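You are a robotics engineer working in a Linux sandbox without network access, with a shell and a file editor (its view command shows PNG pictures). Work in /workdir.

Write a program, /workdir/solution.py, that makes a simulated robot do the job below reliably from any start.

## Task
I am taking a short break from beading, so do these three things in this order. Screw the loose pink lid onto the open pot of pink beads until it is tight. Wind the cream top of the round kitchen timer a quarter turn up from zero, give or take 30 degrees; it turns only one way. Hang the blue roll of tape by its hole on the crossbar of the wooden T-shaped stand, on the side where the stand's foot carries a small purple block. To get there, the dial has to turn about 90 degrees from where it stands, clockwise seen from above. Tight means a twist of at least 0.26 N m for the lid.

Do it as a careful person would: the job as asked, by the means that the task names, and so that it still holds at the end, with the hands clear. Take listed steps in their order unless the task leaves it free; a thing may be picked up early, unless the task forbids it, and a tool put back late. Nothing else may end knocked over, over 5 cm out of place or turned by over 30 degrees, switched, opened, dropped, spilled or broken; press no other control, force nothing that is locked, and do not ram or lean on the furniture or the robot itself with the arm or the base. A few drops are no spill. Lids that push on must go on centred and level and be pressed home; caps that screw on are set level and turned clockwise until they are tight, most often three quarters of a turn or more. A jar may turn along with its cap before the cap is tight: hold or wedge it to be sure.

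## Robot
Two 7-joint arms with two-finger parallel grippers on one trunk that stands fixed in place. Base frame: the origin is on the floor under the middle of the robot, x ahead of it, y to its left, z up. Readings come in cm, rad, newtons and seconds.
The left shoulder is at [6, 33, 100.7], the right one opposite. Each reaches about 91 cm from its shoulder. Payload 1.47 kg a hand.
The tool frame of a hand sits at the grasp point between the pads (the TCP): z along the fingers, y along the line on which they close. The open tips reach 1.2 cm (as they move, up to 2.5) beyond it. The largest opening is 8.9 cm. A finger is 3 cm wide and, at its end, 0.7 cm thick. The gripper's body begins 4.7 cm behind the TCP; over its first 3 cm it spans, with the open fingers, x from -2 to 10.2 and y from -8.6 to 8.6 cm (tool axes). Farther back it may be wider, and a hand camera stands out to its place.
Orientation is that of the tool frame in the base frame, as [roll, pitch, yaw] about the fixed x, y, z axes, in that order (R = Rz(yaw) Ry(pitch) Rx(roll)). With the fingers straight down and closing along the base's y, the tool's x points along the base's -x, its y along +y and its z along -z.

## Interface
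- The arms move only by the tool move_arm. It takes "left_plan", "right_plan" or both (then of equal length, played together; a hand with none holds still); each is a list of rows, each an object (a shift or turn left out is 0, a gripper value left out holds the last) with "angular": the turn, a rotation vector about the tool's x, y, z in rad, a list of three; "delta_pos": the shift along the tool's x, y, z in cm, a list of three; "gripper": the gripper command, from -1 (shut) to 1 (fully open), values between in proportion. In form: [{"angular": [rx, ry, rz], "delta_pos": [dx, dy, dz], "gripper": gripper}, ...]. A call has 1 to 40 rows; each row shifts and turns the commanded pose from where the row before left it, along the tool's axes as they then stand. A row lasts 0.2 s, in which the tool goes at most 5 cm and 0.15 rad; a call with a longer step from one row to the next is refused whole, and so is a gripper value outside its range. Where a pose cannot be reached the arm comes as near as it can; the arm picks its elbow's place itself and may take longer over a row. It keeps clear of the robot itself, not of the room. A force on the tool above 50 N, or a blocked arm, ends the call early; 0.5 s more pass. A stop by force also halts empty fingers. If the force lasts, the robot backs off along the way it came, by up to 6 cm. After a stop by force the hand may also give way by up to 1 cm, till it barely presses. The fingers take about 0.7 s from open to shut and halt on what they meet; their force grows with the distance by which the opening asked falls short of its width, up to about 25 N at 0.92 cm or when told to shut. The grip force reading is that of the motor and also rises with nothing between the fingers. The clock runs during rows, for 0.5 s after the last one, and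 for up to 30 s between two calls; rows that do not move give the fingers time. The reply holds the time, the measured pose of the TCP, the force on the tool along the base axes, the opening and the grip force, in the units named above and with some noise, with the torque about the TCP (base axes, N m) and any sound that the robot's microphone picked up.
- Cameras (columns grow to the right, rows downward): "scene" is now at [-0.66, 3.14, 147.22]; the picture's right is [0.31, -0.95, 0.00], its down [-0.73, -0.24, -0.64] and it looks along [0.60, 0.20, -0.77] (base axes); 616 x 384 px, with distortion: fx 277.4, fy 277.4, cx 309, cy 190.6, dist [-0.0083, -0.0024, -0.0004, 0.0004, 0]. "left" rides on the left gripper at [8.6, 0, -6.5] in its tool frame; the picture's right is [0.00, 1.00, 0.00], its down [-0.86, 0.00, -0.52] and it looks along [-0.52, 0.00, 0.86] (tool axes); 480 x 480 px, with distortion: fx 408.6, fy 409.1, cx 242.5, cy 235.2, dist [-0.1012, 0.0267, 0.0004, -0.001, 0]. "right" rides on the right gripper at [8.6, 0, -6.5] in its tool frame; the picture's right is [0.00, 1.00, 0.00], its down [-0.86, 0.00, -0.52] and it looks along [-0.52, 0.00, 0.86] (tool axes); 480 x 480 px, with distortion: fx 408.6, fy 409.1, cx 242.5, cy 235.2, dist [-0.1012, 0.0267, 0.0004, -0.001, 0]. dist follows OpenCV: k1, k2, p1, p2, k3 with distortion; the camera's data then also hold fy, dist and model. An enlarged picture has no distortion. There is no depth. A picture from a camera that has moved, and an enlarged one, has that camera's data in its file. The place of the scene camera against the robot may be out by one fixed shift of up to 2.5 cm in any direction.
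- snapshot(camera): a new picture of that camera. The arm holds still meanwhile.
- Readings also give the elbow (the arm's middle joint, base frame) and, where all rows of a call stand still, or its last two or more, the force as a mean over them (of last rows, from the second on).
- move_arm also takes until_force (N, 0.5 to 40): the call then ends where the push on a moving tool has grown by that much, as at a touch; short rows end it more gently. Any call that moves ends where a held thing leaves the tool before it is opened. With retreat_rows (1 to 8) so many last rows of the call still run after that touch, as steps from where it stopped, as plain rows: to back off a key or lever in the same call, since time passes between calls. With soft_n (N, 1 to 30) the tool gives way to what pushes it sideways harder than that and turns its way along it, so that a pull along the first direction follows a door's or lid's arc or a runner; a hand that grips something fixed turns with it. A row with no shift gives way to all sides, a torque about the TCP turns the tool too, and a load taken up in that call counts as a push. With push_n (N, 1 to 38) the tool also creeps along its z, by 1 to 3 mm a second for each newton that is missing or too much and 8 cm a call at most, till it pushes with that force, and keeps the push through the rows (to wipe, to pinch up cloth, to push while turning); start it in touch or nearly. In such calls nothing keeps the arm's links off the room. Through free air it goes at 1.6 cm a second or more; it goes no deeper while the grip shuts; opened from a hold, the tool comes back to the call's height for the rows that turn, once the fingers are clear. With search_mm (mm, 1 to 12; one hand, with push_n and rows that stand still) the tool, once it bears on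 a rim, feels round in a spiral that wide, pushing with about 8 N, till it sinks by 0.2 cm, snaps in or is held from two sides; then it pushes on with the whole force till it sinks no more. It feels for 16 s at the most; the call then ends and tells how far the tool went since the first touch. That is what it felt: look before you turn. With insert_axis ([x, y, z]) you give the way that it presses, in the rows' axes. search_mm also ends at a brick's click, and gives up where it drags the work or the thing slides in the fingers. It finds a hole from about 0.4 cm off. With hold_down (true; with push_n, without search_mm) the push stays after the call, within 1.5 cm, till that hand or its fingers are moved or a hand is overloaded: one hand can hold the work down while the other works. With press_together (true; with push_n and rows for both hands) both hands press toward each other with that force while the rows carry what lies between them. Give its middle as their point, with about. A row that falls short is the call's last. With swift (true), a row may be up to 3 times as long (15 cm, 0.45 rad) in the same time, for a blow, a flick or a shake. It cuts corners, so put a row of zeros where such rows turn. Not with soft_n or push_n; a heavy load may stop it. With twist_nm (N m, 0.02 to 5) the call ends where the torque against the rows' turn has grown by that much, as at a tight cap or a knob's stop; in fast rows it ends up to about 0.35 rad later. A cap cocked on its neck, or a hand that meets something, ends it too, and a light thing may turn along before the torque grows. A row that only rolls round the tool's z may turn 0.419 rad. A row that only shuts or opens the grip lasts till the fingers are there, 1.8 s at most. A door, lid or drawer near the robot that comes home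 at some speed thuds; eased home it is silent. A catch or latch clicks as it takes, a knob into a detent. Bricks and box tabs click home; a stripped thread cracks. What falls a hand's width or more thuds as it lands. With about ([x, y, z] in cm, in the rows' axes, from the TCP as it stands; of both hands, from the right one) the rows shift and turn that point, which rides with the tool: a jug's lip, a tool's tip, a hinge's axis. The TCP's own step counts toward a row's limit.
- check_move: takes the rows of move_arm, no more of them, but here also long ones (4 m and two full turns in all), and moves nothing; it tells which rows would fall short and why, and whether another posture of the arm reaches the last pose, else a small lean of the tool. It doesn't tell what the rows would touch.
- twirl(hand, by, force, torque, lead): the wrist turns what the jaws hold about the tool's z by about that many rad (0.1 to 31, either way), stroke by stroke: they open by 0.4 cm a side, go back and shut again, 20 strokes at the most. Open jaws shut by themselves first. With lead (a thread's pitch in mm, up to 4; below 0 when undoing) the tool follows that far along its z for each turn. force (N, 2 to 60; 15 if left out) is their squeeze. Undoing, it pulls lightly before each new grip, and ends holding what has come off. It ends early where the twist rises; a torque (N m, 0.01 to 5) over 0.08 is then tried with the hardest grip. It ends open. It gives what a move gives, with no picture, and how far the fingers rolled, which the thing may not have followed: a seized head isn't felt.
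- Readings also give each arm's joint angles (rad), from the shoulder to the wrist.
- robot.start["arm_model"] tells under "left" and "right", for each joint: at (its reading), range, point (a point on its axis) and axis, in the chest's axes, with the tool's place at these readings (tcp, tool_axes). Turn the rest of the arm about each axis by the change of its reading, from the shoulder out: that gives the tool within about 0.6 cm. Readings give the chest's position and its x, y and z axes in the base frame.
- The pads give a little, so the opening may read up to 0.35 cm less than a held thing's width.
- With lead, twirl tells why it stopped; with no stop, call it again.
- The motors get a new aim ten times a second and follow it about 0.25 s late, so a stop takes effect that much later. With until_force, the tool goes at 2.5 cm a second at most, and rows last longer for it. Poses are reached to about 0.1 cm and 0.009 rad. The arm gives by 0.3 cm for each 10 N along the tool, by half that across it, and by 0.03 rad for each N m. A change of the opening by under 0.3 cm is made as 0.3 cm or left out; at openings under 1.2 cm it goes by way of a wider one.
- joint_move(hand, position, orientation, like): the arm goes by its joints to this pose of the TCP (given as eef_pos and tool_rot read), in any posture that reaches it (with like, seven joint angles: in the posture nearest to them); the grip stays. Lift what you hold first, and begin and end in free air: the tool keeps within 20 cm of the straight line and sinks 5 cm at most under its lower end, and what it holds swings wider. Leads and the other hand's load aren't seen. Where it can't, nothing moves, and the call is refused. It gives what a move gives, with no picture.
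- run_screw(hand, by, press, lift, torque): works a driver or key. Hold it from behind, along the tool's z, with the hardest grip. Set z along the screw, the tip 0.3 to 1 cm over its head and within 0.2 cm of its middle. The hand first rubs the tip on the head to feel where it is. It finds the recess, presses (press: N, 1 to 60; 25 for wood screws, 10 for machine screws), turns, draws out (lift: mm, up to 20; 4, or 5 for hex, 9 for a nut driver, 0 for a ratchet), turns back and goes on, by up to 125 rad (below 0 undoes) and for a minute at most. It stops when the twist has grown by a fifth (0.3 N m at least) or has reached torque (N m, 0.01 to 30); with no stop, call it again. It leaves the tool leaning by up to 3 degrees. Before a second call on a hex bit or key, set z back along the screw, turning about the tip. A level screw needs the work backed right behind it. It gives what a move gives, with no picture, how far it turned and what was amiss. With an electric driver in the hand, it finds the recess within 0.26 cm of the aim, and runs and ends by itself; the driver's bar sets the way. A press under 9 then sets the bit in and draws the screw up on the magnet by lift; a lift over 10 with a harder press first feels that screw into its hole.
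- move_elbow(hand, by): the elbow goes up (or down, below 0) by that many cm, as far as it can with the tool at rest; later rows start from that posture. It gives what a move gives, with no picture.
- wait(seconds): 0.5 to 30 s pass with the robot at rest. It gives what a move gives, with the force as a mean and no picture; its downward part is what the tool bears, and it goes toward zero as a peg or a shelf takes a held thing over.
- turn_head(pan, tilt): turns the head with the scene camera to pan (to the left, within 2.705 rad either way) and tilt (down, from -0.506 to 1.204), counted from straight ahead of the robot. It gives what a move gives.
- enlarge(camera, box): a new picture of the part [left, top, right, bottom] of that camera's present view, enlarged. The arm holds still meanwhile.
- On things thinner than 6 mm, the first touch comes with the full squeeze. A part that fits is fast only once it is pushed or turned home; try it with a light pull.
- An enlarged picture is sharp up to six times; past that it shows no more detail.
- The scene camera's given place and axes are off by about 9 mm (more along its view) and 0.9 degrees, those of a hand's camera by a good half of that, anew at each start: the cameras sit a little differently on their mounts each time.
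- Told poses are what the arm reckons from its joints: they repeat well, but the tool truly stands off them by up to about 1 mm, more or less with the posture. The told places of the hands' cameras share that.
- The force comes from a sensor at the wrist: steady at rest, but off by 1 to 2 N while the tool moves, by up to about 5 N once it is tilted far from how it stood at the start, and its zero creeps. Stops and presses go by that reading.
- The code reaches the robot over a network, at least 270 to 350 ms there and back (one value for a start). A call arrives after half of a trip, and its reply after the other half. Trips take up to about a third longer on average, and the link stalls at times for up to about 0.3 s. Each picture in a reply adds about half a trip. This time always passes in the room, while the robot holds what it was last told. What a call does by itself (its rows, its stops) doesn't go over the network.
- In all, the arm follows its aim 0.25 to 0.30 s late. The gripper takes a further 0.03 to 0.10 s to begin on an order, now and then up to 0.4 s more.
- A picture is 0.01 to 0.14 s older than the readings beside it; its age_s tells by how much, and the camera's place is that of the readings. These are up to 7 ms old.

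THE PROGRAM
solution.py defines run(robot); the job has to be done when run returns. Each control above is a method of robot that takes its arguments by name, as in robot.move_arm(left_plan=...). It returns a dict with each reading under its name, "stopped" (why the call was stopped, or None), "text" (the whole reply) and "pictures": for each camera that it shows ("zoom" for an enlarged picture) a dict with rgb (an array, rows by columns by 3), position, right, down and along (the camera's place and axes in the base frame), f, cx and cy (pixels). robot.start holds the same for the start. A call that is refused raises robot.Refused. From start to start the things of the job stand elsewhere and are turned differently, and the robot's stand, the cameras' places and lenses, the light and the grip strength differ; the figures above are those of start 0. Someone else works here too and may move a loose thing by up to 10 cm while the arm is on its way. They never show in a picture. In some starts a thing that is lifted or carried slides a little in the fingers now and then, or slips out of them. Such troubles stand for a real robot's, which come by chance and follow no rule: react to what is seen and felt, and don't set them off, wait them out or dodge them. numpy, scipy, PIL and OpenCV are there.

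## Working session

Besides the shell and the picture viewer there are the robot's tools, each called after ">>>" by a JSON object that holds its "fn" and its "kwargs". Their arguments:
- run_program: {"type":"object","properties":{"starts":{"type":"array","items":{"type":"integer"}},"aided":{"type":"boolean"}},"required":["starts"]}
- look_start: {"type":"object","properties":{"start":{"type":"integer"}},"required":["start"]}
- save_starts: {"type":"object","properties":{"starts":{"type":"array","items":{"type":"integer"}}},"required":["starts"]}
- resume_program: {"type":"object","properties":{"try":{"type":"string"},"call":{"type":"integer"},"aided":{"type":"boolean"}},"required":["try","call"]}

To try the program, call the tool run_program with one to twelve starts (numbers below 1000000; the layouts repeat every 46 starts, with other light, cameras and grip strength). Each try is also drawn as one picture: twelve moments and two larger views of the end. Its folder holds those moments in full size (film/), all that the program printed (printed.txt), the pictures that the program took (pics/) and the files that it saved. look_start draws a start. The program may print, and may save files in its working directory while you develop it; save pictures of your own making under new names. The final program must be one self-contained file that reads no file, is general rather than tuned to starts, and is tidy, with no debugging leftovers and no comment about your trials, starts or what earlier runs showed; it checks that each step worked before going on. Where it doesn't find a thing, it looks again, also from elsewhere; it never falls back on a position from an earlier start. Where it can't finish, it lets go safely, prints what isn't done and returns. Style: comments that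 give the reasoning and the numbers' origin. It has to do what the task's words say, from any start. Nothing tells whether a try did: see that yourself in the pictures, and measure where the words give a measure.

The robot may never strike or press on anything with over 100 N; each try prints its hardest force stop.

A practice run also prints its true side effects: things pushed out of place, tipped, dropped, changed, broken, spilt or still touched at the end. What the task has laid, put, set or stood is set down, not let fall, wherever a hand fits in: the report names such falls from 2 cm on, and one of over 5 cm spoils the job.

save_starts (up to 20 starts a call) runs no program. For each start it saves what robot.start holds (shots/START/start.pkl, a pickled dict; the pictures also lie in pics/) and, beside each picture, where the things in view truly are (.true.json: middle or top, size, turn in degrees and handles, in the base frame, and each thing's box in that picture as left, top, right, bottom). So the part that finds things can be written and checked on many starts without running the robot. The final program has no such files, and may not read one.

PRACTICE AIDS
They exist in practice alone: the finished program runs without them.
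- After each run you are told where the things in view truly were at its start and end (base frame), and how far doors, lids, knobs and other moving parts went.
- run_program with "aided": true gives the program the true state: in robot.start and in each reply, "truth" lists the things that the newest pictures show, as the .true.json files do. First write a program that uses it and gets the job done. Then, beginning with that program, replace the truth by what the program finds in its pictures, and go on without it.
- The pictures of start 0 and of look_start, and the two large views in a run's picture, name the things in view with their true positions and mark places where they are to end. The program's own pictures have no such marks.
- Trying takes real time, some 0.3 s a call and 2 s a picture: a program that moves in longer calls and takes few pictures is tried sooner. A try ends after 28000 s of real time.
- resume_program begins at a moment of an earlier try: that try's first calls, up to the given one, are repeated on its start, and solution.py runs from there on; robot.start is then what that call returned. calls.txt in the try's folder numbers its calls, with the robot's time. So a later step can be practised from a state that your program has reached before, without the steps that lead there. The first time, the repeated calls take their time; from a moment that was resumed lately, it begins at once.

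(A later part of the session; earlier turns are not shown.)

```bash
cd /workdir; cat src/a_geo.py src/b_arm.py
```

```text
"""Close the bead pot, wind the kitchen timer and hang up the roll of tape.

The head camera finds the things and the hand cameras measure them from close by, in both
cases by fitting a model of the thing to the picture.  Grasps are chosen by playing many
candidate routes through a model of the arm and keeping the one with the most room.
Lengths are in cm, angles in rad, and a pose is a 4 x 4 matrix in the base frame.
"""
import itertools
import math
from dataclasses import dataclass, replace
from functools import partial

import cv2
import numpy as np
from scipy import ndimage, optimize
from scipy.spatial.transform import Rotation

DEG = math.pi / 180
UP = np.array([0.0, 0.0, 1.0])

# Sizes of the things, as measured on them.  Heights count from the table top.
TABLE = 75.0
POT_RADIUS, POT_HEIGHT = 2.6, 6.0
LID_RADIUS, LID_HEIGHT = 2.45, 1.2
LID_LOOSE, LID_TIGHT = 5.4, 5.1           # the lid's lower edge: set on the neck, screwed home
TIMER_RADIUS, TIMER_BASE, TIMER_HEIGHT = 3.1, 3.4, 6.2
TAPE_RADIUS, TAPE_HOLE, TAPE_WIDTH = 5.6, 3.8, 2.5
FOOT_RADIUS, FOOT_HEIGHT = 5.0, 1.3
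POST_RADIUS, POST_HEIGHT = 1.0, 20.3
BAR_RADIUS, BAR_REACH, BAR_HEIGHT = 0.6, 8.5, 17.2

FULL_GAP = 8.9
FINGER_WIDTH = 3.0


class Unfinished(Exception):
    """An attempt at a step has failed; the message says how."""


# --------------------------------------------------------------------------- geometry
# All helpers take single values or stacks of them, so that candidates go through at once.

def vec(x, y, z):
    return np.stack(np.broadcast_arrays(x, y, z), -1).astype(float)


def level(heading):
    """The level unit vector that points along a heading."""
    return vec(np.cos(heading), np.sin(heading), 0)


def heading_of(v):
    return np.arctan2(v[..., 1], v[..., 0])


def length(v):
    return np.linalg.norm(v, axis=-1)


def unit(v):
    return v / np.maximum(length(v), 1e-9)[..., None]


def shift(v):
    v = np.asarray(v, float)
    T = np.tile(np.eye(4), v.shape[:-1] + (1, 1))
    T[..., :3, 3] = v
    return T


def turn(rotvec):
    w = np.asarray(rotvec, float)
    T = shift(np.zeros_like(w))
    T[..., :3, :3] = Rotation.from_rotvec(w.reshape(-1, 3)).as_matrix().reshape(w.shape + (3,))
    return T


def rotvec_of(T):
    R = T[..., :3, :3]
    return Rotation.from_matrix(R.reshape(-1, 3, 3)).as_rotvec().reshape(R.shape[:-1])


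def inverse(T):
    return np.linalg.inv(T)


def origin(T):
    return T[..., :3, 3]


def carry(T, points):
    """Points given in the frame T, in the base frame."""
    return points @ np.swapaxes(T[..., :3, :3], -1, -2) + origin(T)[..., None, :]


def backed(T, distance):
    return T @ shift(vec(0, 0, -np.asarray(distance)))


def raised(T, height):
    return shift(vec(0, 0, height)) @ T


def swung(T, centre, angle):
    """T turned about the vertical through centre, anticlockwise seen from above."""
    return shift(centre) @ turn(vec(0, 0, angle)) @ shift(-centre) @ T


def hand_pose(point, heading, lean=0.0, reach=0.0):
    """A tool pose with point lying reach beyond the TCP.

    The camera's side of the hand faces along heading.  At lean 0 the fingers point down; a
    positive lean tips the hand over to the camera's side, about the line on which it closes.
    """
    tipped = turn(vec(0, lean, 0)) @ np.diag([1.0, -1.0, -1.0, 1.0])
    return backed(shift(point) @ turn(vec(0, 0, heading)) @ tipped, reach)


def between(A, B, fraction):
    """The pose part of the way from A to B, along a straight line and the shortest turn."""
    T = A @ turn(fraction * rotvec_of(inverse(A) @ B))
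    T[..., :3, 3] = origin(A) + fraction * (origin(B) - origin(A))
    return T


def steps_needed(A, B, step, angle):
    far = np.max(length(origin(B) - origin(A))) / step
    return max(1, math.ceil(max(far, np.max(length(rotvec_of(inverse(A) @ B))) / angle)))


def route_of(*poses):
    """Stacks of poses, one for each waypoint, as an array [candidate, waypoint, 4, 4]."""
    return np.stack(np.broadcast_arrays(*poses), -3).reshape(-1, len(poses), 4, 4)


def options(*choices):
    """Every combination of the choices, as one array for each of them."""
    return [np.array(column) for column in zip(*itertools.product(*choices))]


def ring(radius, height, count):
    return radius * level(np.arange(count) * 2 * math.pi / count) + height * UP


# --------------------------------------------------------------------------- the arm

def tip_reach(gap):
    """How far the finger tips stand beyond the TCP: 1.2 cm when open, 2.5 cm near shut.

    Each finger swings on a 5.5 cm link that stands 3.55 cm outward when the hand is open.
    """
    outward = 3.55 - (FULL_GAP - gap) / 2
    return 1.2 + math.sqrt(5.5 ** 2 - outward ** 2) - math.sqrt(5.5 ** 2 - 3.55 ** 2)


FINGER_BALLS, LINK_BALLS = 18, 9      # the first and the last of an arm's balls


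def hand_balls(gap):
    """Balls (x, y, z, radius) in the tool frame that cover the hand, the fingers first."""
    tip, side = tip_reach(gap), gap / 2
    balls = [(x, s * (side + thick), tip - back, 0.7) for s in (1, -1) for x in (-0.9, 0, 0.9)
             for back, thick in ((0.6, 0.35), (1.7, 0.65), (2.9, 0.65))]
    for s in (1, -1):
        balls += [(x, s * (side + out), tip - back, 1.0) for x in (-0.7, 0.7)
                  for back, out in ((4.5, 1.0), (6.0, 2.4), (7.6, 3.9))]  # the finger's links
        balls += [(0, s * 2.8, -7.3, 2.7), (0, s * 2.1, -10.5, 3.4), (0, s * 1.5, -14.0, 4.1)]
    balls += [(0, 0, -7.3, 2.7), (0, -1, -17.5, 4.7), (0, 0, -21.5, 4.7), (0, 0, -25.5, 4.9)]
    balls += [(9.2, 0, -8.65, 2.3), (6.0, 0, -11.0, 1.9), (-4.1, 0, -10.0, 2.3)]  # camera, mounts
    return np.array(balls)


class Arm:
    """Kinematics and bulk of one arm, for stacks of postures."""

    def __init__(self, start, side):
        model = start["arm_model"][side]
        chest = shift(start["chest position"])
        chest[:3, :3] = np.array(start["chest axes"]).T
        self.at = np.array(model["at"])
        self.low, self.high = np.array(model["range"]).T
        self.points = carry(chest, np.array(model["point"]))
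        self.axes = unit(np.array(model["axis"]) @ chest[:3, :3].T)
        self.tool = chest @ shift(model["tcp"]) @ turn(
            Rotation.from_matrix(np.array(model["tool_axes"]).T).as_rotvec())
        self.twists = np.zeros((7, 4, 4))
        self.twists[:, :3, :3] = np.cross(np.eye(3), self.axes[:, None])
        self.twists[:, :3, 3] = np.cross(self.points, self.axes)
        self.shoulder, _, upper, elbow, wrist = self.points[:5]
        corner = wrist - (wrist - elbow) @ self.axes[4] * self.axes[4]
        self.upper_arm = np.array([(self.shoulder + upper) / 2, upper, elbow])
        self.forearm = corner + np.linspace(0, 1, 6)[:, None] * (wrist - corner)

    def links(self, q):
        """How each link has moved from the model's posture, [posture, link, 4, 4]."""
        d = (q - self.at)[..., None, None]
        T = np.eye(4) + np.sin(d) * self.twists + (1 - np.cos(d)) * (self.twists @ self.twists)
        for i in range(1, 7):
            T[:, i] = T[:, i - 1] @ T[:, i]
        return T

    def pose(self, q):
        return self.links(q)[:, 6] @ self.tool

    def solve(self, q, goal, rounds):
        """Postures at goal by the least joint motion from q, which is how the robot follows
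        rows too, and whether each got there."""
        for remaining in range(rounds, -1, -1):
            T = self.links(q)
            tool = T[:, 6] @ self.tool
            # 30 cm, a link's length, weighs as much as 1 rad.
            error = np.concatenate([(origin(goal) - origin(tool)) / 30,
                                    rotvec_of(goal @ inverse(tool))], -1)
            arrived = length(error) < 0.004
            if not remaining or arrived.all():
                return q, arrived
            axes = np.einsum("nijk,ik->nij", T[..., :3, :3], self.axes)
            points = np.einsum("nijk,ik->nij", T[..., :3, :3], self.points) + origin(T)
            Jt = np.concatenate([np.cross(axes, origin(tool)[:, None] - points) / 30, axes], -1)
            normal = np.swapaxes(Jt, 1, 2) @ Jt + 1e-3 * np.eye(6)
            step = (Jt @ np.linalg.solve(normal, error[..., None]))[..., 0]
            step /= np.maximum(1, np.abs(step).max(-1, keepdims=True) / 0.5)
            q = np.clip(q + step, self.low, self.high)

    def seeds(self, goal):
        """Elbow-up postures from which to solve for goal: the wrist bent either way and the
        elbow swung to either side, with the last joint turned to suit."""
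        toward = (origin(backed(goal, 25.0)) - self.shoulder) * (1, 1, 0)
        pan = heading_of(toward) * np.sign(self.axes[0, 2])
        shapes = np.array([[0, 0.3, 0, 1.7, 0, 1.3, 0], [0, 0.5, 0, 1.4, 0, -0.7, 0],
                           [0.4, 0.5, -0.6, 1.8, 1.2, 1.2, 0], [-0.4, 0.5, 0.6, 1.8, -1.2, 1.2, 0],
                           [0.4, 0.5, -0.6, 1.8, -1.2, 1.2, 0], [-0.4, 0.5, 0.6, 1.8, 1.2, 1.2, 0]])
        q = np.repeat(shapes[None], len(goal), 0)
        q[..., 0] += pan[:, None]
        q = q.reshape(-1, 7)
        rest = inverse(self.pose(q)) @ np.repeat(goal, len(shapes), 0)
        roll = np.arctan2(rest[:, 1, 0] - rest[:, 0, 1], rest[:, 0, 0] + rest[:, 1, 1])
        q[:, 6] = roll * np.sign(self.axes[6] @ self.tool[:3, 2])
        return np.clip(q, self.low, self.high), np.repeat(np.arange(len(goal)), len(shapes))

    def slack(self, q):
        """How far a posture is from a joint's stop, a stretched elbow (which is straight at
        0.4 rad) or a straight wrist, where small moves of the tool need large ones of joints."""
        stops = np.minimum(q - self.low, self.high - q).min(-1)
        return np.minimum(np.minimum(stops, q[:, 3] - 0.45), np.abs(q[:, 5]))

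    def balls(self, q, in_tool):
        """Centres and radii of the balls in_tool and of those that cover the links."""
        T = self.links(q)
        centres = [carry(T[:, 6] @ self.tool, in_tool[:, :3]),
                   carry(T[:, 3], self.forearm), carry(T[:, 2], self.upper_arm)]
        radii = np.r_[in_tool[:, 3], 6.0, 6.0, 6.0, 6.0, 6.5, 7.0, 7.0, 7.0, 7.0]
        return np.concatenate(centres, 1), radii


# --------------------------------------------------------------------------- planning

def to_segment(points, a, b):
    along = np.clip((points - a) @ (b - a) / ((b - a) @ (b - a)), 0, 1)
    return length(points - a - along[..., None] * (b - a))


def to_column(points, centre, radius, height):
    """Distance to a cylinder that stands on the table."""
    side = length(points[..., :2] - centre[:2]) - radius
    top = points[..., 2] - TABLE - height
    return np.hypot(np.maximum(side, 0), np.maximum(top, 0)) + np.minimum(np.maximum(side, top), 0)


COLUMNS = {"pot": [(POT_RADIUS, LID_LOOSE + LID_HEIGHT)], "lid": [(LID_RADIUS, LID_HEIGHT)],
           "timer": [(TIMER_RADIUS, TIMER_HEIGHT)], "tape": [(TAPE_RADIUS, TAPE_WIDTH)],
           "stand": [(FOOT_RADIUS, FOOT_HEIGHT + 1.0), (POST_RADIUS, POST_HEIGHT)],
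           "hung tape": [(TAPE_RADIUS - 1.0, BAR_HEIGHT + 2.5)]}


@dataclass
class Room:
    """What a hand has to keep clear of.  Each thing's frame lies in the middle of its foot;
    the stand's x axis points along the half of the bar that is to take the tape."""
    things: dict
    table: object = None
    other_arm: tuple = None
    doubt: float = 0.0       # by how much the things' places may be off

    def without(self, *names):
        kept = {name: T for name, T in self.things.items() if name not in names}
        return replace(self, things=kept)

    def to_things(self, centres):
        nearest = np.full(centres.shape[:-1], 99.0)
        for name, T in self.things.items():
            for radius, height in COLUMNS[name]:
                lifted = height + max(0.0, T[2, 3] - TABLE) + radius * length(T[:2, 2])
                nearest = np.minimum(nearest, to_column(centres, origin(T), radius, lifted))
        if "stand" in self.things:
            ends = carry(self.things["stand"], vec((-8.0, 8.0), 0, BAR_HEIGHT))
            nearest = np.minimum(nearest, to_segment(centres, *ends) - BAR_RADIUS - 0.1)
        return nearest - self.doubt

    def clearance(self, centres, radii):
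        """The least gap between each posture's balls and anything known."""
        nearest = self.to_things(centres)
        # Trunk and head fit within 15 cm of the robot's middle; each arm stands on a column.
        nearest = np.minimum(nearest, length(centres[..., :2]) - 15.0)
        to_columns = to_column(np.abs(centres[:, :-LINK_BALLS]), vec(6, 33, 0), 10.0, 34.0)
        nearest[:, :-LINK_BALLS] = np.minimum(nearest[:, :-LINK_BALLS], to_columns)
        if self.other_arm is not None:
            for centre, radius in zip(*self.other_arm):
                nearest = np.minimum(nearest, length(centres - centre) - radius)
        # The table's height is known exactly, so the hand may work close to it; the links,
        # whose shape is only roughly known, keep farther off everything.
        above = centres[..., 2] - TABLE + 1.5
        above[:, :FINGER_BALLS] += 1.5
        gaps = np.minimum(nearest, above) - radii
        gaps[:, -LINK_BALLS:] -= 1.5
        return gaps.min(-1)

    def crowding(self, centres, radii):
        """How deep each posture dips toward clutter.  Its height is not known, so this is a
        cost and not a bar; trays, tubs and jars on a work table are mostly under 7 cm."""
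        if self.table is None:
            return np.zeros(len(centres))
        top = np.maximum(centres[..., 2] - TABLE - 7.0, 0)
        gap = np.hypot(self.table.to_clutter(centres), top) - radii
        return np.maximum(1.0 - gap[:, FINGER_BALLS:].min(-1), 0)


def play(arm, q, routes, room, balls):
    """Follow routes from the postures q.  Gives a penalty for each, infinite where the arm
    can't follow or would touch something, and the postures at their ends."""
    # An elbow in its usual place, high over the line to the hand, is safest and nearest.
    unusual = 0.5 * q[:, 2] ** 2 + 0.05 * q[:, 4] ** 2
    q, count = q.copy(), len(q)
    room_left, slack, crowding = np.full(count, 99.0), np.full(count, 9.0), np.zeros(count)
    live = np.arange(count)
    for leg in range(routes.shape[1]):
        A, B = routes[:, max(leg - 1, 0)], routes[:, leg]
        steps = steps_needed(A[live], B[live], 2.5, 0.2)
        for fraction in np.arange(1, steps + 1) / steps:
            q[live], arrived = arm.solve(q[live], between(A[live], B[live], fraction), 4)
            bulk = arm.balls(q[live], balls)
            room_left[live] = np.minimum(room_left[live], room.clearance(*bulk))
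            crowding[live] = np.maximum(crowding[live], room.crowding(*bulk))
            slack[live] = np.minimum(slack[live], arm.slack(q[live]))
            live = live[arrived & (room_left[live] > 0.4) & (slack[live] > 0.12)]
            if not len(live):
                return np.full(count, np.inf), q
    penalty = np.full(count, np.inf)
    penalty[live] = (np.maximum(3.0 - room_left, 0) ** 2 + 0.5 * crowding + unusual
                     + 20 * np.maximum(0.5 - slack, 0) ** 2)[live]
    return penalty, q


def postures(arm, goals):
    """The distinct postures that reach each of goals, and which goal each belongs to."""
    q, which = arm.seeds(goals)
    q, arrived = arm.solve(q, goals[which], 25)
    q, which = q[arrived], which[arrived]
    _, first = np.unique(np.c_[which, np.round(q / 0.7)], axis=0, return_index=True)
    return q[first], which[first]


def rate(arm, routes, room, balls):
    """For each route the least penalty with which it can be run, and the posture to start in."""
    penalty, start = np.full(len(routes), np.inf), np.zeros((len(routes), 7))
    q, which = postures(arm, routes[:, 0])
    if len(q):
        played, _ = play(arm, q, routes[which], room, balls)
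        for i in np.argsort(-played):
            penalty[which[i]], start[which[i]] = played[i], q[i]
    return penalty, start


def joint_path(arm, q0, q1, room, balls):
    """Postures through which straight joint moves lead from q0 to q1 with room to spare.

    Two trees of postures grow from the ends until they meet; then corners are cut.
    """
    ends, radii = arm.balls(np.array([q0, q1]), balls)
    end_room, end_lowest = room.clearance(ends, radii), (ends[..., 2] - radii).min(-1)

    def free(a, b):
        q = np.linspace(a, b, math.ceil(np.abs(b - a).max() / 0.04) + 1)
        centres, _ = arm.balls(q, balls)
        # Away from its ends, the path keeps 4 cm from known things and 14 cm over the table.
        away = length(centres[:, None] - ends).max(-1)
        needed = np.minimum((end_room - 0.3 + 0.1 * away).min(-1), 4.0)
        floor = np.minimum((end_lowest - 1.0 + 0.25 * away).min(-1), TABLE + 14.0)
        return ((room.clearance(centres, radii) > needed).all()
                and ((centres[..., 2] - radii).min(-1) > floor).all()
                and centres[..., 0].min() > -20.0 and np.abs(centres[..., 1]).max() < 82.0)

    def lineage(tree, i):
        return [tree[i][0]] + (lineage(tree, tree[i][1]) if i else [])

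    if free(q0, q1):
        return [q1]
    random, trees = np.random.default_rng(0), ([(q0, 0)], [(q1, 0)])
    for attempt in range(1200):
        grown, other = trees[attempt % 2], trees[1 - attempt % 2]
        aim = q0 + random.random(7) * (q1 - q0) + random.normal(0, 0.25 + attempt / 1500, 7)
        aim[1] -= 0.4 * random.random()  # a raised shoulder is the likeliest way over things
        aim = np.clip(aim, arm.low + 0.1, arm.high - 0.1)
        i = int(np.argmin([length(q - aim) for q, _ in grown]))
        new = grown[i][0] + (aim - grown[i][0]) * min(1.0, 0.7 / length(aim - grown[i][0]))
        if not free(grown[i][0], new):
            continue
        grown.append((new, i))
        j = int(np.argmin([length(q - new) for q, _ in other]))
        if free(new, other[j][0]):
            rest = lineage(grown, len(grown) - 1)[::-1] + lineage(other, j)
            rest, path = rest[::-1] if attempt % 2 else rest, []
            while len(rest) > 1:
                rest = rest[next((k for k in range(len(rest) - 1, 1, -1)
                                  if free(rest[0], rest[k])), 1):]
                path.append(rest[0])
            return path
    raise Unfinished("found no free way for the arm")
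```

```bash
cd /workdir; cat src/c_vision.py
```

```text
# --------------------------------------------------------------------------- seeing
# Each thing is modelled as a few cylinders of one colour.  It is found where that colour
# drops all along the model's outline, and measured by fitting the outline to those drops.

@dataclass
class Cylinder:
    radius: float
    low: float
    high: float
    edge: str = "outside"     # or the "bore" that one looks through, or the "mouth" of a hole
    lying: bool = False       # along the thing's x axis at the bar's height, not along its z


# The sizes are those of the coloured parts, allowing for their rounded edges.
FOOT, POST = Cylinder(4.92, 0.1, FOOT_HEIGHT), Cylinder(0.9, 6.0, 19.8)
MODELS = {
    "lid": ("pink", [Cylinder(LID_RADIUS, 0.14, 1.21)]),
    "pot": ("pink", [Cylinder(2.45, 4.82, 5.0), Cylinder(2.15, 4.82, 5.0, "bore")]),   # its collar
    "beads": ("pink", [Cylinder(2.2, 0.3, 2.4)]),
    "closed pot": ("pink", [Cylinder(2.47, 4.82, LID_TIGHT + 1.35)]),
    "timer": ("cream", [Cylinder(3.06, 3.6, 5.58)]),          # its top, up to the dome
    "tape": ("blue", [Cylinder(TAPE_RADIUS, 0, TAPE_WIDTH), Cylinder(4.1, 0, TAPE_WIDTH, "mouth")]),
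    "stand": ("wood", [FOOT, POST, Cylinder(BAR_RADIUS, -BAR_REACH, BAR_REACH, lying=True)]),
    "post": ("wood", [FOOT, POST]),
}
PLAIN_TOPS = ("lid", "closed pot", "timer")

# Hue and its spread in degrees, and the saturation that the things show at the least.
TINTS = {"pink": (333, 26, 0.35), "blue": (222, 28, 0.4), "wood": (35, 22, 0.3),
         "purple": (300, 22, 0.35)}


def outline(name, eye, count):
    """Points round the model's cylinders as seen from eye, in the thing's frame: where each
    lies, the way the edge runs, the way out of the colour, and whether it is on the outline."""
    columns = []
    for part in MODELS[name][1]:
        T = shift(BAR_HEIGHT * UP) @ turn(vec(0, math.pi / 2, 0)) if part.lying else np.eye(4)
        seen_from = carry(inverse(T), eye[:, None])
        facing = np.arccos(np.minimum(part.radius / length(seen_from[..., :2]), 1))
        around = np.linspace(-math.pi, math.pi, round(count * part.radius / 2.5), endpoint=False)
        radial, sees_wall = level(heading_of(seen_from) + around), np.abs(around) < facing
        pieces = []
        for z, up in ((part.low, -1), (part.high, 1)):
            # A rim is on the outline where just one of its wall and its end face is in sight.
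            sees_end = (seen_from[..., 2] - z) * up > 0
            shown = {"outside": sees_end ^ sees_wall, "bore": sees_end == sees_wall,
                     "mouth": sees_end}[part.edge]
            out = radial + up * UP if part.edge == "outside" else -radial
            pieces.append((part.radius * radial + z * UP, np.cross(UP, radial), out, shown))
        if part.edge == "outside":
            rows = round(count * (part.high - part.low) / 20)
            z = np.linspace(part.low, part.high, 2 * rows + 1)[1::2, None]
            for side in (1, -1):
                radial = level(heading_of(seen_from) + side * facing)
                pieces.append((part.radius * radial + z * UP, UP, radial, facing > 0))
        for points, along, out, shown in pieces:
            along, out = (np.broadcast_to(v, points.shape) @ T[:3, :3].T for v in (along, out))
            columns.append((carry(T, points), along, out, np.broadcast_to(shown, out.shape[:-1])))
    return [np.concatenate(column, 1) for column in zip(*columns)]


class View:
    """A picture with its camera.  mount corrects the camera's told pose, in its own frame."""

    def __init__(self, picture, camera, mount):
        self.camera = camera
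        self.told = shift(picture["position"])
        self.told[:3, :3] = np.array([picture[axis] for axis in ("right", "down", "along")]).T
        self.pose = self.told @ mount
        self.focal = np.array([picture["f"], picture.get("fy", picture["f"])])
        self.centre = np.array([picture["cx"], picture["cy"]])
        self.distortion = picture.get("dist", np.zeros(5))
        self.size = np.array(picture["rgb"].shape[1::-1])

        # Most of a picture is grey table, which shows the camera's colour cast.
        self.rgb = cv2.GaussianBlur(picture["rgb"].astype(np.float32), (0, 0), 0.7)
        clipped = self.rgb > 240
        grey = self.rgb[::4, ::4].reshape(-1, 3)
        grey = grey[(np.ptp(grey, axis=1) < 0.25 * grey.max(1)) & (grey.min(1) > 40)]
        if len(grey) > 500:
            self.rgb /= np.median(grey / grey[:, 1:2], 0)

        # Glare clips red first, which makes pink look lilac.  In pink, red exceeds green by
        # 2.4 times as much as blue does, so it can be restored.
        red, green, blue = np.moveaxis(self.rgb, 2, 0)
        np.maximum(red, green + 2.4 * (blue - green), out=red, where=clipped[..., 0])
        self.glare = clipped.all(2).astype(np.float32)
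        self.hue, saturation, value = cv2.split(cv2.cvtColor(self.rgb, cv2.COLOR_RGB2HSV))
        self.chroma = saturation * value
        self.saturation = self.chroma / (value + 12)    # the colour of dark pixels is mostly grain
        self.tints = {}

    def tint(self, colour):
        """How strongly each pixel shows a colour: 1 or more higher on the thing than beside it."""
        if colour not in self.tints and colour == "cream":
            # Too pale to tell by its hue, but a third brighter than the table, or clipped white.
            light = np.log(self.rgb[..., 1] + 10)
            table = np.median(light)
            light = (light - table) / np.clip(0.8 * (math.log(265) - table), 0.1, 0.3)
            pale = np.clip((0.42 - self.saturation) / 0.15, 0, 1)
            self.tints[colour] = np.minimum(light, pale * light)
        elif colour not in self.tints:
            hue, spread, least = TINTS[colour]
            off = ((self.hue - hue + 180) % 360 - 180) / spread
            self.tints[colour] = self.saturation / least * np.maximum(1 - off ** 4, 0)
        return self.tints[colour]

    def project(self, points):
        """The pixels at which points appear, and the pixels per cm there."""
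        local = (points - origin(self.pose)) @ self.pose[:3, :3]
        depth = np.maximum(local[..., 2], 0.1)
        x, y = np.clip(local[..., 0] / depth, -2, 2), np.clip(local[..., 1] / depth, -2, 2)
        k1, k2, p1, p2, _ = self.distortion
        r2 = x * x + y * y
        scale = 1 + k1 * r2 + k2 * r2 * r2 + 2 * (p1 * y + p2 * x)
        bent = np.stack([x * scale + p2 * r2, y * scale + p1 * r2], -1)
        return bent * self.focal + self.centre, self.focal[0] / depth

    def shows(self, pixels):
        return ((pixels > 2) & (pixels < self.size - 3)).all(-1)

    def colour_at(self, colour, points):
        """Whether each of points is in the picture and has that colour."""
        pixels, _ = self.project(points)
        return self.shows(pixels) & (sample(self.tint(colour), pixels) > 0.5)

    def trace(self, name, frames, count):
        """The model's outline for each of frames: its points in the thing's frame, their pixels,
        outward normals and pixels per cm, and which of them count."""
        eye = carry(inverse(frames), origin(self.pose)[None])[:, 0]
        points, along, out, shown = outline(name, eye, count)
        pixels, scale = self.project(carry(frames, points))
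        along, out = (self.project(carry(frames, points + 0.02 * v))[0] - pixels
                      for v in (along, out))
        normals = unit(along[..., ::-1] * (1, -1))
        normals *= np.sign((normals * out).sum(-1, keepdims=True))
        return points, pixels, normals, scale, shown

    def scores(self, name, frames, margin):
        """For each of frames, the mean drop of the colour within margin cm of the outline."""
        tint, scores = self.tint(MODELS[name][0]), []
        for first in range(0, len(frames), 1000):
            _, pixels, normals, scale, shown = self.trace(name, frames[first:first + 1000], 12)
            step = normals * np.maximum(margin * scale, 1.5)[..., None]
            *inner, outer = (sample(tint, pixels + k * step) for k in (-1, -1 / 3, 1 / 3, 1))
            # The greatest of three, or the pot's thin collar would slip between the samples.
            drop = np.clip(np.max(inner, 0) - outer, -1, 1)
            scores.append((drop * (shown & self.shows(pixels))).sum(-1) / shown.sum(-1))
        return np.concatenate(scores)

    def edges(self, name, frame, reach):
        """Look for the colour's steepest drop within reach cm of each point of the outline.
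        Gives the points that have one, their normals and the drops' pixels, and how many points
        could have had one."""
        points, pixels, normals, scale, shown = (a[0] for a in self.trace(name, frame[None], 60))
        keep = shown & self.shows(pixels)
        points, pixels, normals, scale = points[keep], pixels[keep], normals[keep], scale[keep]
        colour = MODELS[name][0]

        def across(image, offsets):
            return sample(image, pixels[:, None] + offsets[..., None] * normals[:, None])

        offsets = np.maximum(reach * scale, 2.0)[:, None] * np.linspace(-1, 1, 41)
        drop = across(self.tint(colour), offsets - 1.5) - across(self.tint(colour), offsets + 1.5)
        rows, best = np.arange(len(points)), np.argmax(drop * np.hamming(81)[20:61], 1)
        found = (drop[rows, best] > 0.22) & (best > 0) & (best < 40)

        # The edge lies halfway down the drop, taken in a measure that blur mixes in proportion.
        offsets = offsets[rows, best, None] + np.linspace(-2.5, 2.5, 11)
        slope = across(self.rgb[..., 1] if colour == "cream" else self.chroma, offsets)
        inside = (slope - slope[:, -1:]) / np.maximum(slope[:, :1] - slope[:, -1:], 1)
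        offset = offsets[:, 0] + 0.5 * (np.clip(inside, 0, 1).sum(1) - 0.5)
        pixels = pixels + offset[:, None] * normals
        return points[found], normals[found], pixels[found], max(len(rows), 0.6 * shown.sum())


def sample(image, pixels):
    return ndimage.map_coordinates(image, [pixels[..., 1], pixels[..., 0]], order=1, mode="nearest")


@dataclass
class Sighting:
    name: str
    views: list
    frame: np.ndarray
    freedom: tuple           # by about how much it may be off: shifts and turns in its own frame
    share: float = 0.0       # of its outline that was found, in the worst of the pictures


FIXED = (0, 0, 0, 0, 0, 0)


def on_table(name, doubt):
    """The freedom of a thing that stands on the table, seen with that doubt about its height."""
    return 5, 5, doubt, 0, 0, 1 if name == "stand" else 0


def fit(sightings, mount=np.eye(4), mount_freedom=FIXED, reach=0.8):
    """Fit the sightings' frames to their views, and with mount_freedom also the camera's mount,
    which is returned."""
    starts = [sighting.frame for sighting in sightings] + [mount]
    spreads = np.array([sighting.freedom for sighting in sightings] + [mount_freedom], float)
    looks = [(sighting, view) for sighting in sightings for view in sighting.views]

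    def place(x):
        amounts = np.zeros_like(spreads)
        amounts[spreads > 0] = x * spreads[spreads > 0]
        *frames, placed = starts @ shift(amounts[:, :3]) @ turn(amounts[:, 3:])
        for sighting, frame in zip(sightings, frames):
            sighting.frame = frame
        if any(mount_freedom):
            for _, view in looks:
                view.pose = view.told @ placed
        return placed

    def misses():
        for (sighting, view), (points, normals, pixels, _) in zip(looks, edges):
            seen, scale = view.project(carry(sighting.frame, points))
            # An edge is good to half a pixel, and the models to 0.03 cm.
            yield ((seen - pixels) * normals).sum(-1) / np.hypot(0.5, 0.03 * scale)

    def cost(x):
        # Stray edges count little, and neighbours err alike, so that ten count as one.
        place(x)
        off = np.concatenate(list(misses())) / tolerance
        return np.r_[np.sign(off) * tolerance * np.sqrt(np.log1p(off ** 2) / 10), x]

    x = np.zeros(np.count_nonzero(spreads))
    for within in (reach, reach, reach / 2, 0.2, 0.15):
        place(x)
        edges = [view.edges(sighting.name, sighting.frame, within) for sighting, view in looks]
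        tolerance = max(1.5, 8 * within)
        x = optimize.least_squares(cost, x, max_nfev=12).x
    mount = place(x)
    for sighting in sightings:
        sighting.share = 1.0
    for (sighting, view), off, (*_, possible) in zip(looks, misses(), edges):
        share = (np.abs(off) < 2.5).sum() / possible
        if sighting.name in PLAIN_TOPS:     # tells them from a ring or a heap of like size
            colour, (part,) = MODELS[sighting.name]
            top = np.r_[ring(0.8, part.high, 6), ring(1.7, part.high, 12)]
            top = carry(sighting.frame, top)
            glaring = sample(view.glare, view.project(top)[0]) > 0.5
            share *= (view.colour_at(colour, top) | glaring).mean()
        sighting.share = min(sighting.share, share)
    return mount


def best_of(view, name, frames, freedom, margin=0.5):
    """The best fit of a model from the likeliest of frames."""
    scores, sightings = view.scores(name, frames, margin), []
    for _ in range(2):
        frame = frames[np.argmax(scores)]
        sightings.append(Sighting(name, [view], frame, freedom))
        fit(sightings[-1:], reach=max(0.8, 1.5 * margin))
        if sightings[-1].share > 0.8:
            break
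        scores[length(origin(frames) - origin(frame)) < 1.2] = -1
    return max(sightings, key=lambda sighting: sighting.share)


def grid(frame, span, step):
    x, y = options(*[np.arange(-span, span + 0.01, step)] * 2)
    return shift(vec(x, y, 0)) @ frame


def measure(view, name, guess, span, doubt):
    """The best sighting of a thing on the table within span cm of guess."""
    frames = grid(shift(origin(guess) * (1, 1, 0) + TABLE * UP), span, 0.6)
    if name == "stand":
        post = frames[np.argmax(view.scores("post", frames, 0.5))]
        frames = grid(post, 0.8, 0.4)[:, None] @ turn(vec(0, 0, np.arange(0, 180, 3) * DEG))
    sighting = best_of(view, name, frames.reshape(-1, 4, 4), on_table(name, doubt))
    sighting.frame = grounded(sighting.frame)
    if name == "tape" and sighting.share < 0.62:
        fallen = measure_fallen(view, guess)
        if fallen.share > sighting.share + 0.15:
            return fallen
    return sighting


def measure_fallen(view, guess):
    """The best sighting of a roll of tape that leans on something or stands on its rim."""
    if guess[2, 2] < math.cos(5 * DEG):
        frames = grid(guess, 2.4, 0.6)
    else:
        tilt, heading = options(np.array([10, 25, 60, 75, 90]) * DEG, np.arange(0, 360, 20) * DEG)
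        poses = raised(turn(vec(0, 0, heading)) @ turn(vec(0, tilt, 0)), TAPE_RADIUS * np.sin(tilt))
        frames = grid(grounded(shift(origin(guess))), 7.2, 1.2)[:, None] @ poses
    sighting = best_of(view, "tape", frames.reshape(-1, 4, 4), (2, 2, 2, 0.3, 0.3, 0), margin=0.9)
    # Its distance is the least sure, so it is slid along the line of sight onto the table.
    frame, eye = sighting.frame, origin(view.pose)
    height = TABLE + TAPE_RADIUS * length(frame[:2, 2]) - TAPE_WIDTH * min(frame[2, 2], 0)
    frame[:3, 3] = eye + (origin(frame) - eye) * (eye[2] - height) / (eye[2] - frame[2, 3])
    return sighting


def grounded(frame):
    return raised(frame, TABLE - frame[2, 3])


def facing_purple(view, stand):
    """The stand's frame with its x axis to the side of the purple block; None if that's hidden."""
    spots = np.concatenate([ring(r, FOOT_HEIGHT + 0.5, 60) for r in np.arange(1.5, 4.8, 0.4)])
    along = spots[view.colour_at("purple", carry(stand, spots)), 0]
    if len(along) < 6 or abs(along.mean()) < 1.0:
        return None
    return stand @ turn(vec(0, 0, math.pi * (along.mean() < 0)))


class Table:
    """A map of the table top where the hands work: what is bare, and where other things lie."""
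    CELL, CORNER, SHAPE = 0.25, np.array([15.0, -55.0]), (360, 440)

    def __init__(self, views, things):
        rows, columns = np.indices(self.SHAPE) * self.CELL + self.CORNER[:, None, None]
        points = vec(rows, columns, TABLE)
        marked = np.ones(self.SHAPE, bool)
        for view in views:      # the later ones are sharper
            pixels, scale = view.project(points)
            shown = view.shows(pixels)
            marked[shown] = sample(self.marks(view, np.median(scale[shown])), pixels[shown]) > 0.5

        # The job's things are followed one by one, so the map leaves them out.
        eye, own = origin(views[0].pose), np.zeros(self.SHAPE, bool)
        for height in np.arange(0, POST_HEIGHT, 1.0):
            sight_line = points + (eye - points) * height / (eye[2] - TABLE)
            own |= Room(things).to_things(sight_line) < 1.3
        patches, _ = ndimage.label(ndimage.binary_opening(own | ~marked, iterations=5))
        bare = patches == np.argmax(np.bincount(patches[own & (patches > 0)]))
        hull = cv2.convexHull(np.argwhere(bare)[:, ::-1].astype(np.int32))
        top = cv2.fillConvexPoly(np.zeros(self.SHAPE, np.uint8), hull, 1) > 0
        top = ndimage.binary_erosion(top, iterations=8)      # its edge is no clutter
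        self.from_clutter = ndimage.distance_transform_edt(bare | ~top) * self.CELL
        self.from_unusable = ndimage.distance_transform_edt(bare) * self.CELL

    @staticmethod
    def marks(view, scale):
        """Pixels that stand out from the table, whose shades and shadows change gently."""
        logs = np.log(view.rgb + 10)
        fine = cv2.GaussianBlur(logs, (0, 0), 0.08 * scale)
        detail = fine - cv2.GaussianBlur(logs, (0, 0), 0.6 * scale)
        coloured = (np.ptp(detail, axis=2) > 0.07) | (view.saturation > 0.3)
        return (coloured | (np.abs(detail[..., 1]) > 0.09)).astype(np.float32)

    def lookup(self, distances, points):
        cells = np.clip((points[..., :2] - self.CORNER) / self.CELL, 0, np.array(self.SHAPE) - 1)
        return distances[cells[..., 0].astype(int), cells[..., 1].astype(int)]

    def to_clutter(self, points):
        return self.lookup(self.from_clutter, points)

    def to_unusable(self, points):
        """The distance to clutter or to the table's edge."""
        return self.lookup(self.from_unusable, points)


class Eyes:
    """The three cameras.  Each gives frames in the middle of a thing's foot, or None."""
    # How far the cameras may sit from their told poses: the robot's own figures.
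    HAND_MOUNT = (0.35, 0.35, 0.6, 0.01, 0.01, 0.01)
    HEAD_MOUNT = (1.5, 1.5, 2.0, 0.015, 0.015, 0.015)
    # A thing in full view shows nine tenths of its outline; a look-alike shows a third.
    SURE, ENOUGH = 0.72, 0.42

    def __init__(self, body):
        self.body = body
        self.mounts = {camera: np.eye(4) for camera in ("scene", "left", "right")}
        self.doubts = {"scene": 2.5, "left": 0.7, "right": 0.7}   # of heights, until calibrated
        self.ruled_out = []      # names and places at which a close look found nothing

    def snapshot(self, camera):
        picture = self.body.call("snapshot", camera=camera)["pictures"][camera]
        return View(picture, camera, self.mounts[camera])

    def enlarged(self, overview, point, radius):
        middle, scale = overview.project(point)
        half = np.minimum(radius * scale * overview.size / overview.size[1], overview.size / 2)
        middle = np.clip(middle, half, overview.size - half)
        box = np.r_[middle - half, middle + half].astype(int).tolist()
        picture = self.body.call("enlarge", camera=overview.camera, box=box)["pictures"]["zoom"]
        return View(picture, overview.camera, self.mounts[overview.camera])

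    def inspect(self, overview, name, guess, span):
        """The sighting of a thing in an enlargement of the place where it is thought to be."""
        height, radius = {"stand": (10, 17), "tape": (3, 14)}.get(name, (2, 11))
        view = self.enlarged(overview, origin(guess) + height * UP, radius)
        return measure(view, name, guess, span, self.doubts[view.camera])

    def search(self, overview, name, last_seen):
        """Look closer where the thing last was, and then at the table's likeliest places."""
        places = shift(vec(*options(np.arange(20, 98), np.arange(-66, 67)), TABLE))
        places = places[overview.shows(overview.project(origin(places))[0])]
        scores = overview.scores({"pot": "beads", "stand": "post"}.get(name, name), places, 0.7)
        best, guess = None, last_seen
        for _ in range(5):
            if guess is None:
                guess = places[np.argmax(scores)]
                scores[length(origin(places) - origin(guess)) < 5] = -1
            sighting, guess = self.inspect(overview, name, guess, 3.6), None
            if sighting.share > self.SURE:
                return sighting
            if not any(name == other and length(place - origin(sighting.frame)) < 3
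                       for other, place in self.ruled_out):
                best = max(best or sighting, sighting, key=lambda sighting: sighting.share)
        return best if best and best.share > self.ENOUGH else None

    def close_up(self, side, name, guess):
        """The sighting by the hand's camera within 11 cm of guess: as far as it may have been
        moved."""
        sighting = measure(self.snapshot(side), name, guess, 11.0, self.doubts[side])
        if sighting.share > 0.55 or name == "stand" and sighting.share > self.ENOUGH:
            return sighting
        self.ruled_out.append((name, origin(guess)))
        return None

    def calibrate(self, side, name, views, guess):
        """Find how the hand's camera sits from several views of a thing; gives its frame."""
        sighting = Sighting(name, views, guess, on_table(name, 0))
        mount = fit([sighting], np.eye(4), self.HAND_MOUNT, reach=1.5)
        if sighting.share < 0.55:
            raise Unfinished(f"the views of the {name} do not agree")
        self.mounts[side], self.doubts[side] = mount, 0.12
        return sighting.frame

    def align_head(self, things):
        """Find how the head's camera sits, from the lid and the tape, which the hands have
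        measured, and from the stand, whose height tells the camera's shift from its turn."""
        overview = self.snapshot("scene")
        sightings = [self.inspect(overview, name, things[name], 6.6)
                     for name in ("lid", "tape", "stand")]
        *flat, stand = sightings
        errors = [origin(sighting.frame) - origin(things[sighting.name]) for sighting in flat]
        if length(errors[0] - errors[1]) > 3.5 or min(s.share for s in sightings) < 0.3:
            raise Unfinished("head and hands do not agree on where things are")
        back = shift(-np.mean(errors, 0))
        for sighting in flat:
            sighting.frame, sighting.freedom = things[sighting.name], (0.1, 0.1, 0, 0, 0, 0)
        stand.frame, stand.freedom = back @ stand.frame, on_table("stand", 0)
        mount = fit(sightings, inverse(overview.told) @ back @ overview.pose, self.HEAD_MOUNT, 2.0)
        if min(sighting.share for sighting in sightings) < 0.5:
            raise Unfinished("head and hands do not agree on where things are")
        self.mounts["scene"], self.doubts["scene"] = mount, 0.3

    def table(self, things):
        overview = self.snapshot("scene")
        parts = [self.enlarged(overview, vec(x, y, TABLE), 19.0)
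                 for x, y in itertools.product((74, 45), (22, -28))]
        return Table([overview] + parts, things)

    def held(self, view, name, guess, tips):
        """The sighting of a thing in the hand: about as it was grasped, unless it fits better
        after a long slide and a tip about the line between the pads, by one of tips."""
        still = Sighting(name, [view], guess, (0.5, 0.5, 0.3, 0.01, 0.01, 0))
        fit([still], reach=0.4)
        if still.share > {"lid": 0.84, "tape": 0.68}[name]:     # the fingers hide the rest
            return still
        tool = self.body.pose(view.camera)
        x, z, angle = options(*[np.arange(-1.5, 1.6, 0.5)] * 2, tips)
        frames = tool @ shift(vec(x, 0, z)) @ turn(vec(0, angle, 0)) @ inverse(tool) @ guess
        slid = best_of(view, name, frames, (1, 1, 1, 0.3, 0.3, 0), margin=0.35)
        return slid if slid.share > still.share + 0.08 else still

    def lid_upturned(self, lid):
        """Whether the lid shows its inside, which is a third darker than its rim.  Across the
        plain top the light changes by less than a tenth."""
        view = self.snapshot("right")
        rim, inside = (sample(view.rgb.sum(2), view.project(carry(lid, ring(r, LID_HEIGHT, 36)))[0])
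                       for r in (2.25, 1.9))
        return np.median(inside / (rim + 1)) < 0.82

    def lid_and_pot(self, lid_guess, pot_guess):
        """The held lid and the pot from one picture, in which the camera's errors cancel."""
        view = self.snapshot("right")
        lid = self.held(view, "lid", lid_guess, np.arange(-24, 25, 8) * DEG)
        pot = measure(view, "pot", pot_guess, 6.0, 0.05)
        return [sighting.frame if sighting.share > 0.55 else None for sighting in (lid, pot)]

    def lid_state(self, pot_guess):
        """Whether the lid is "on" the thread, "off" the pot, or "askew": then it lies on the rim,
        0.6 cm higher, or hangs over it by 10 degrees or more."""
        view = self.snapshot("right")
        if measure(view, "pot", pot_guess, 3.0, 0.12).share > self.SURE:
            return "off"
        pot = measure(view, "closed pot", pot_guess, 3.0, 0.12)
        pot.freedom = (3, 3, 0.5, 0.2, 0.2, 0)
        fit([pot], reach=0.6)
        top = LID_TIGHT + 1.35
        low = carry(pot.frame, top * UP[None])[0, 2] < TABLE + top + 0.3
        return "on" if pot.share > 0.75 and low and pot.frame[2, 2] > math.cos(6 * DEG) else "askew"

    def tape_in_hand(self, guess):
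        tape = self.held(self.snapshot("left"), "tape", guess, np.arange(-40, 41, 5) * DEG)
        return tape.frame if tape.share > self.ENOUGH else guess

    def stand_moved(self, stand):
        """A quick look, for while something is held: a new sighting only if the old one fails."""
        view = self.enlarged(self.snapshot("scene"), origin(stand) + 10 * UP, 20)
        unmoved = Sighting("stand", [view], stand, on_table("stand", 0.3))
        fit([unmoved])
        if unmoved.share > self.ENOUGH and length(origin(unmoved.frame) - origin(stand)) < 1.5:
            return None
        sighting = measure(view, "stand", stand, 11.0, 0.3)
        return sighting if sighting.share > 0.55 else None

    def tape_hangs(self, stand):
        """Whether the head sees the tape hang from the right half of the bar."""
        view = self.enlarged(self.snapshot("scene"), origin(stand) + 12 * UP, 17)
        along, askew = options(np.arange(2.0, 8.2, 0.4), np.arange(-48, 49, 6) * DEG)
        frames = (stand @ shift(vec(along, 0, BAR_HEIGHT + BAR_RADIUS - TAPE_HOLE))
                  @ turn(vec(0, 0, askew)) @ turn(vec(0, math.pi / 2, 0))
                  @ shift(-TAPE_WIDTH / 2 * UP))
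        # The bar and the tape's own rim hide up to half of its outline; a bare bar gives none.
        return best_of(view, "tape", frames, (0.3, 0.3, 0.3, 0.1, 0.1, 0)).share > 0.3
```

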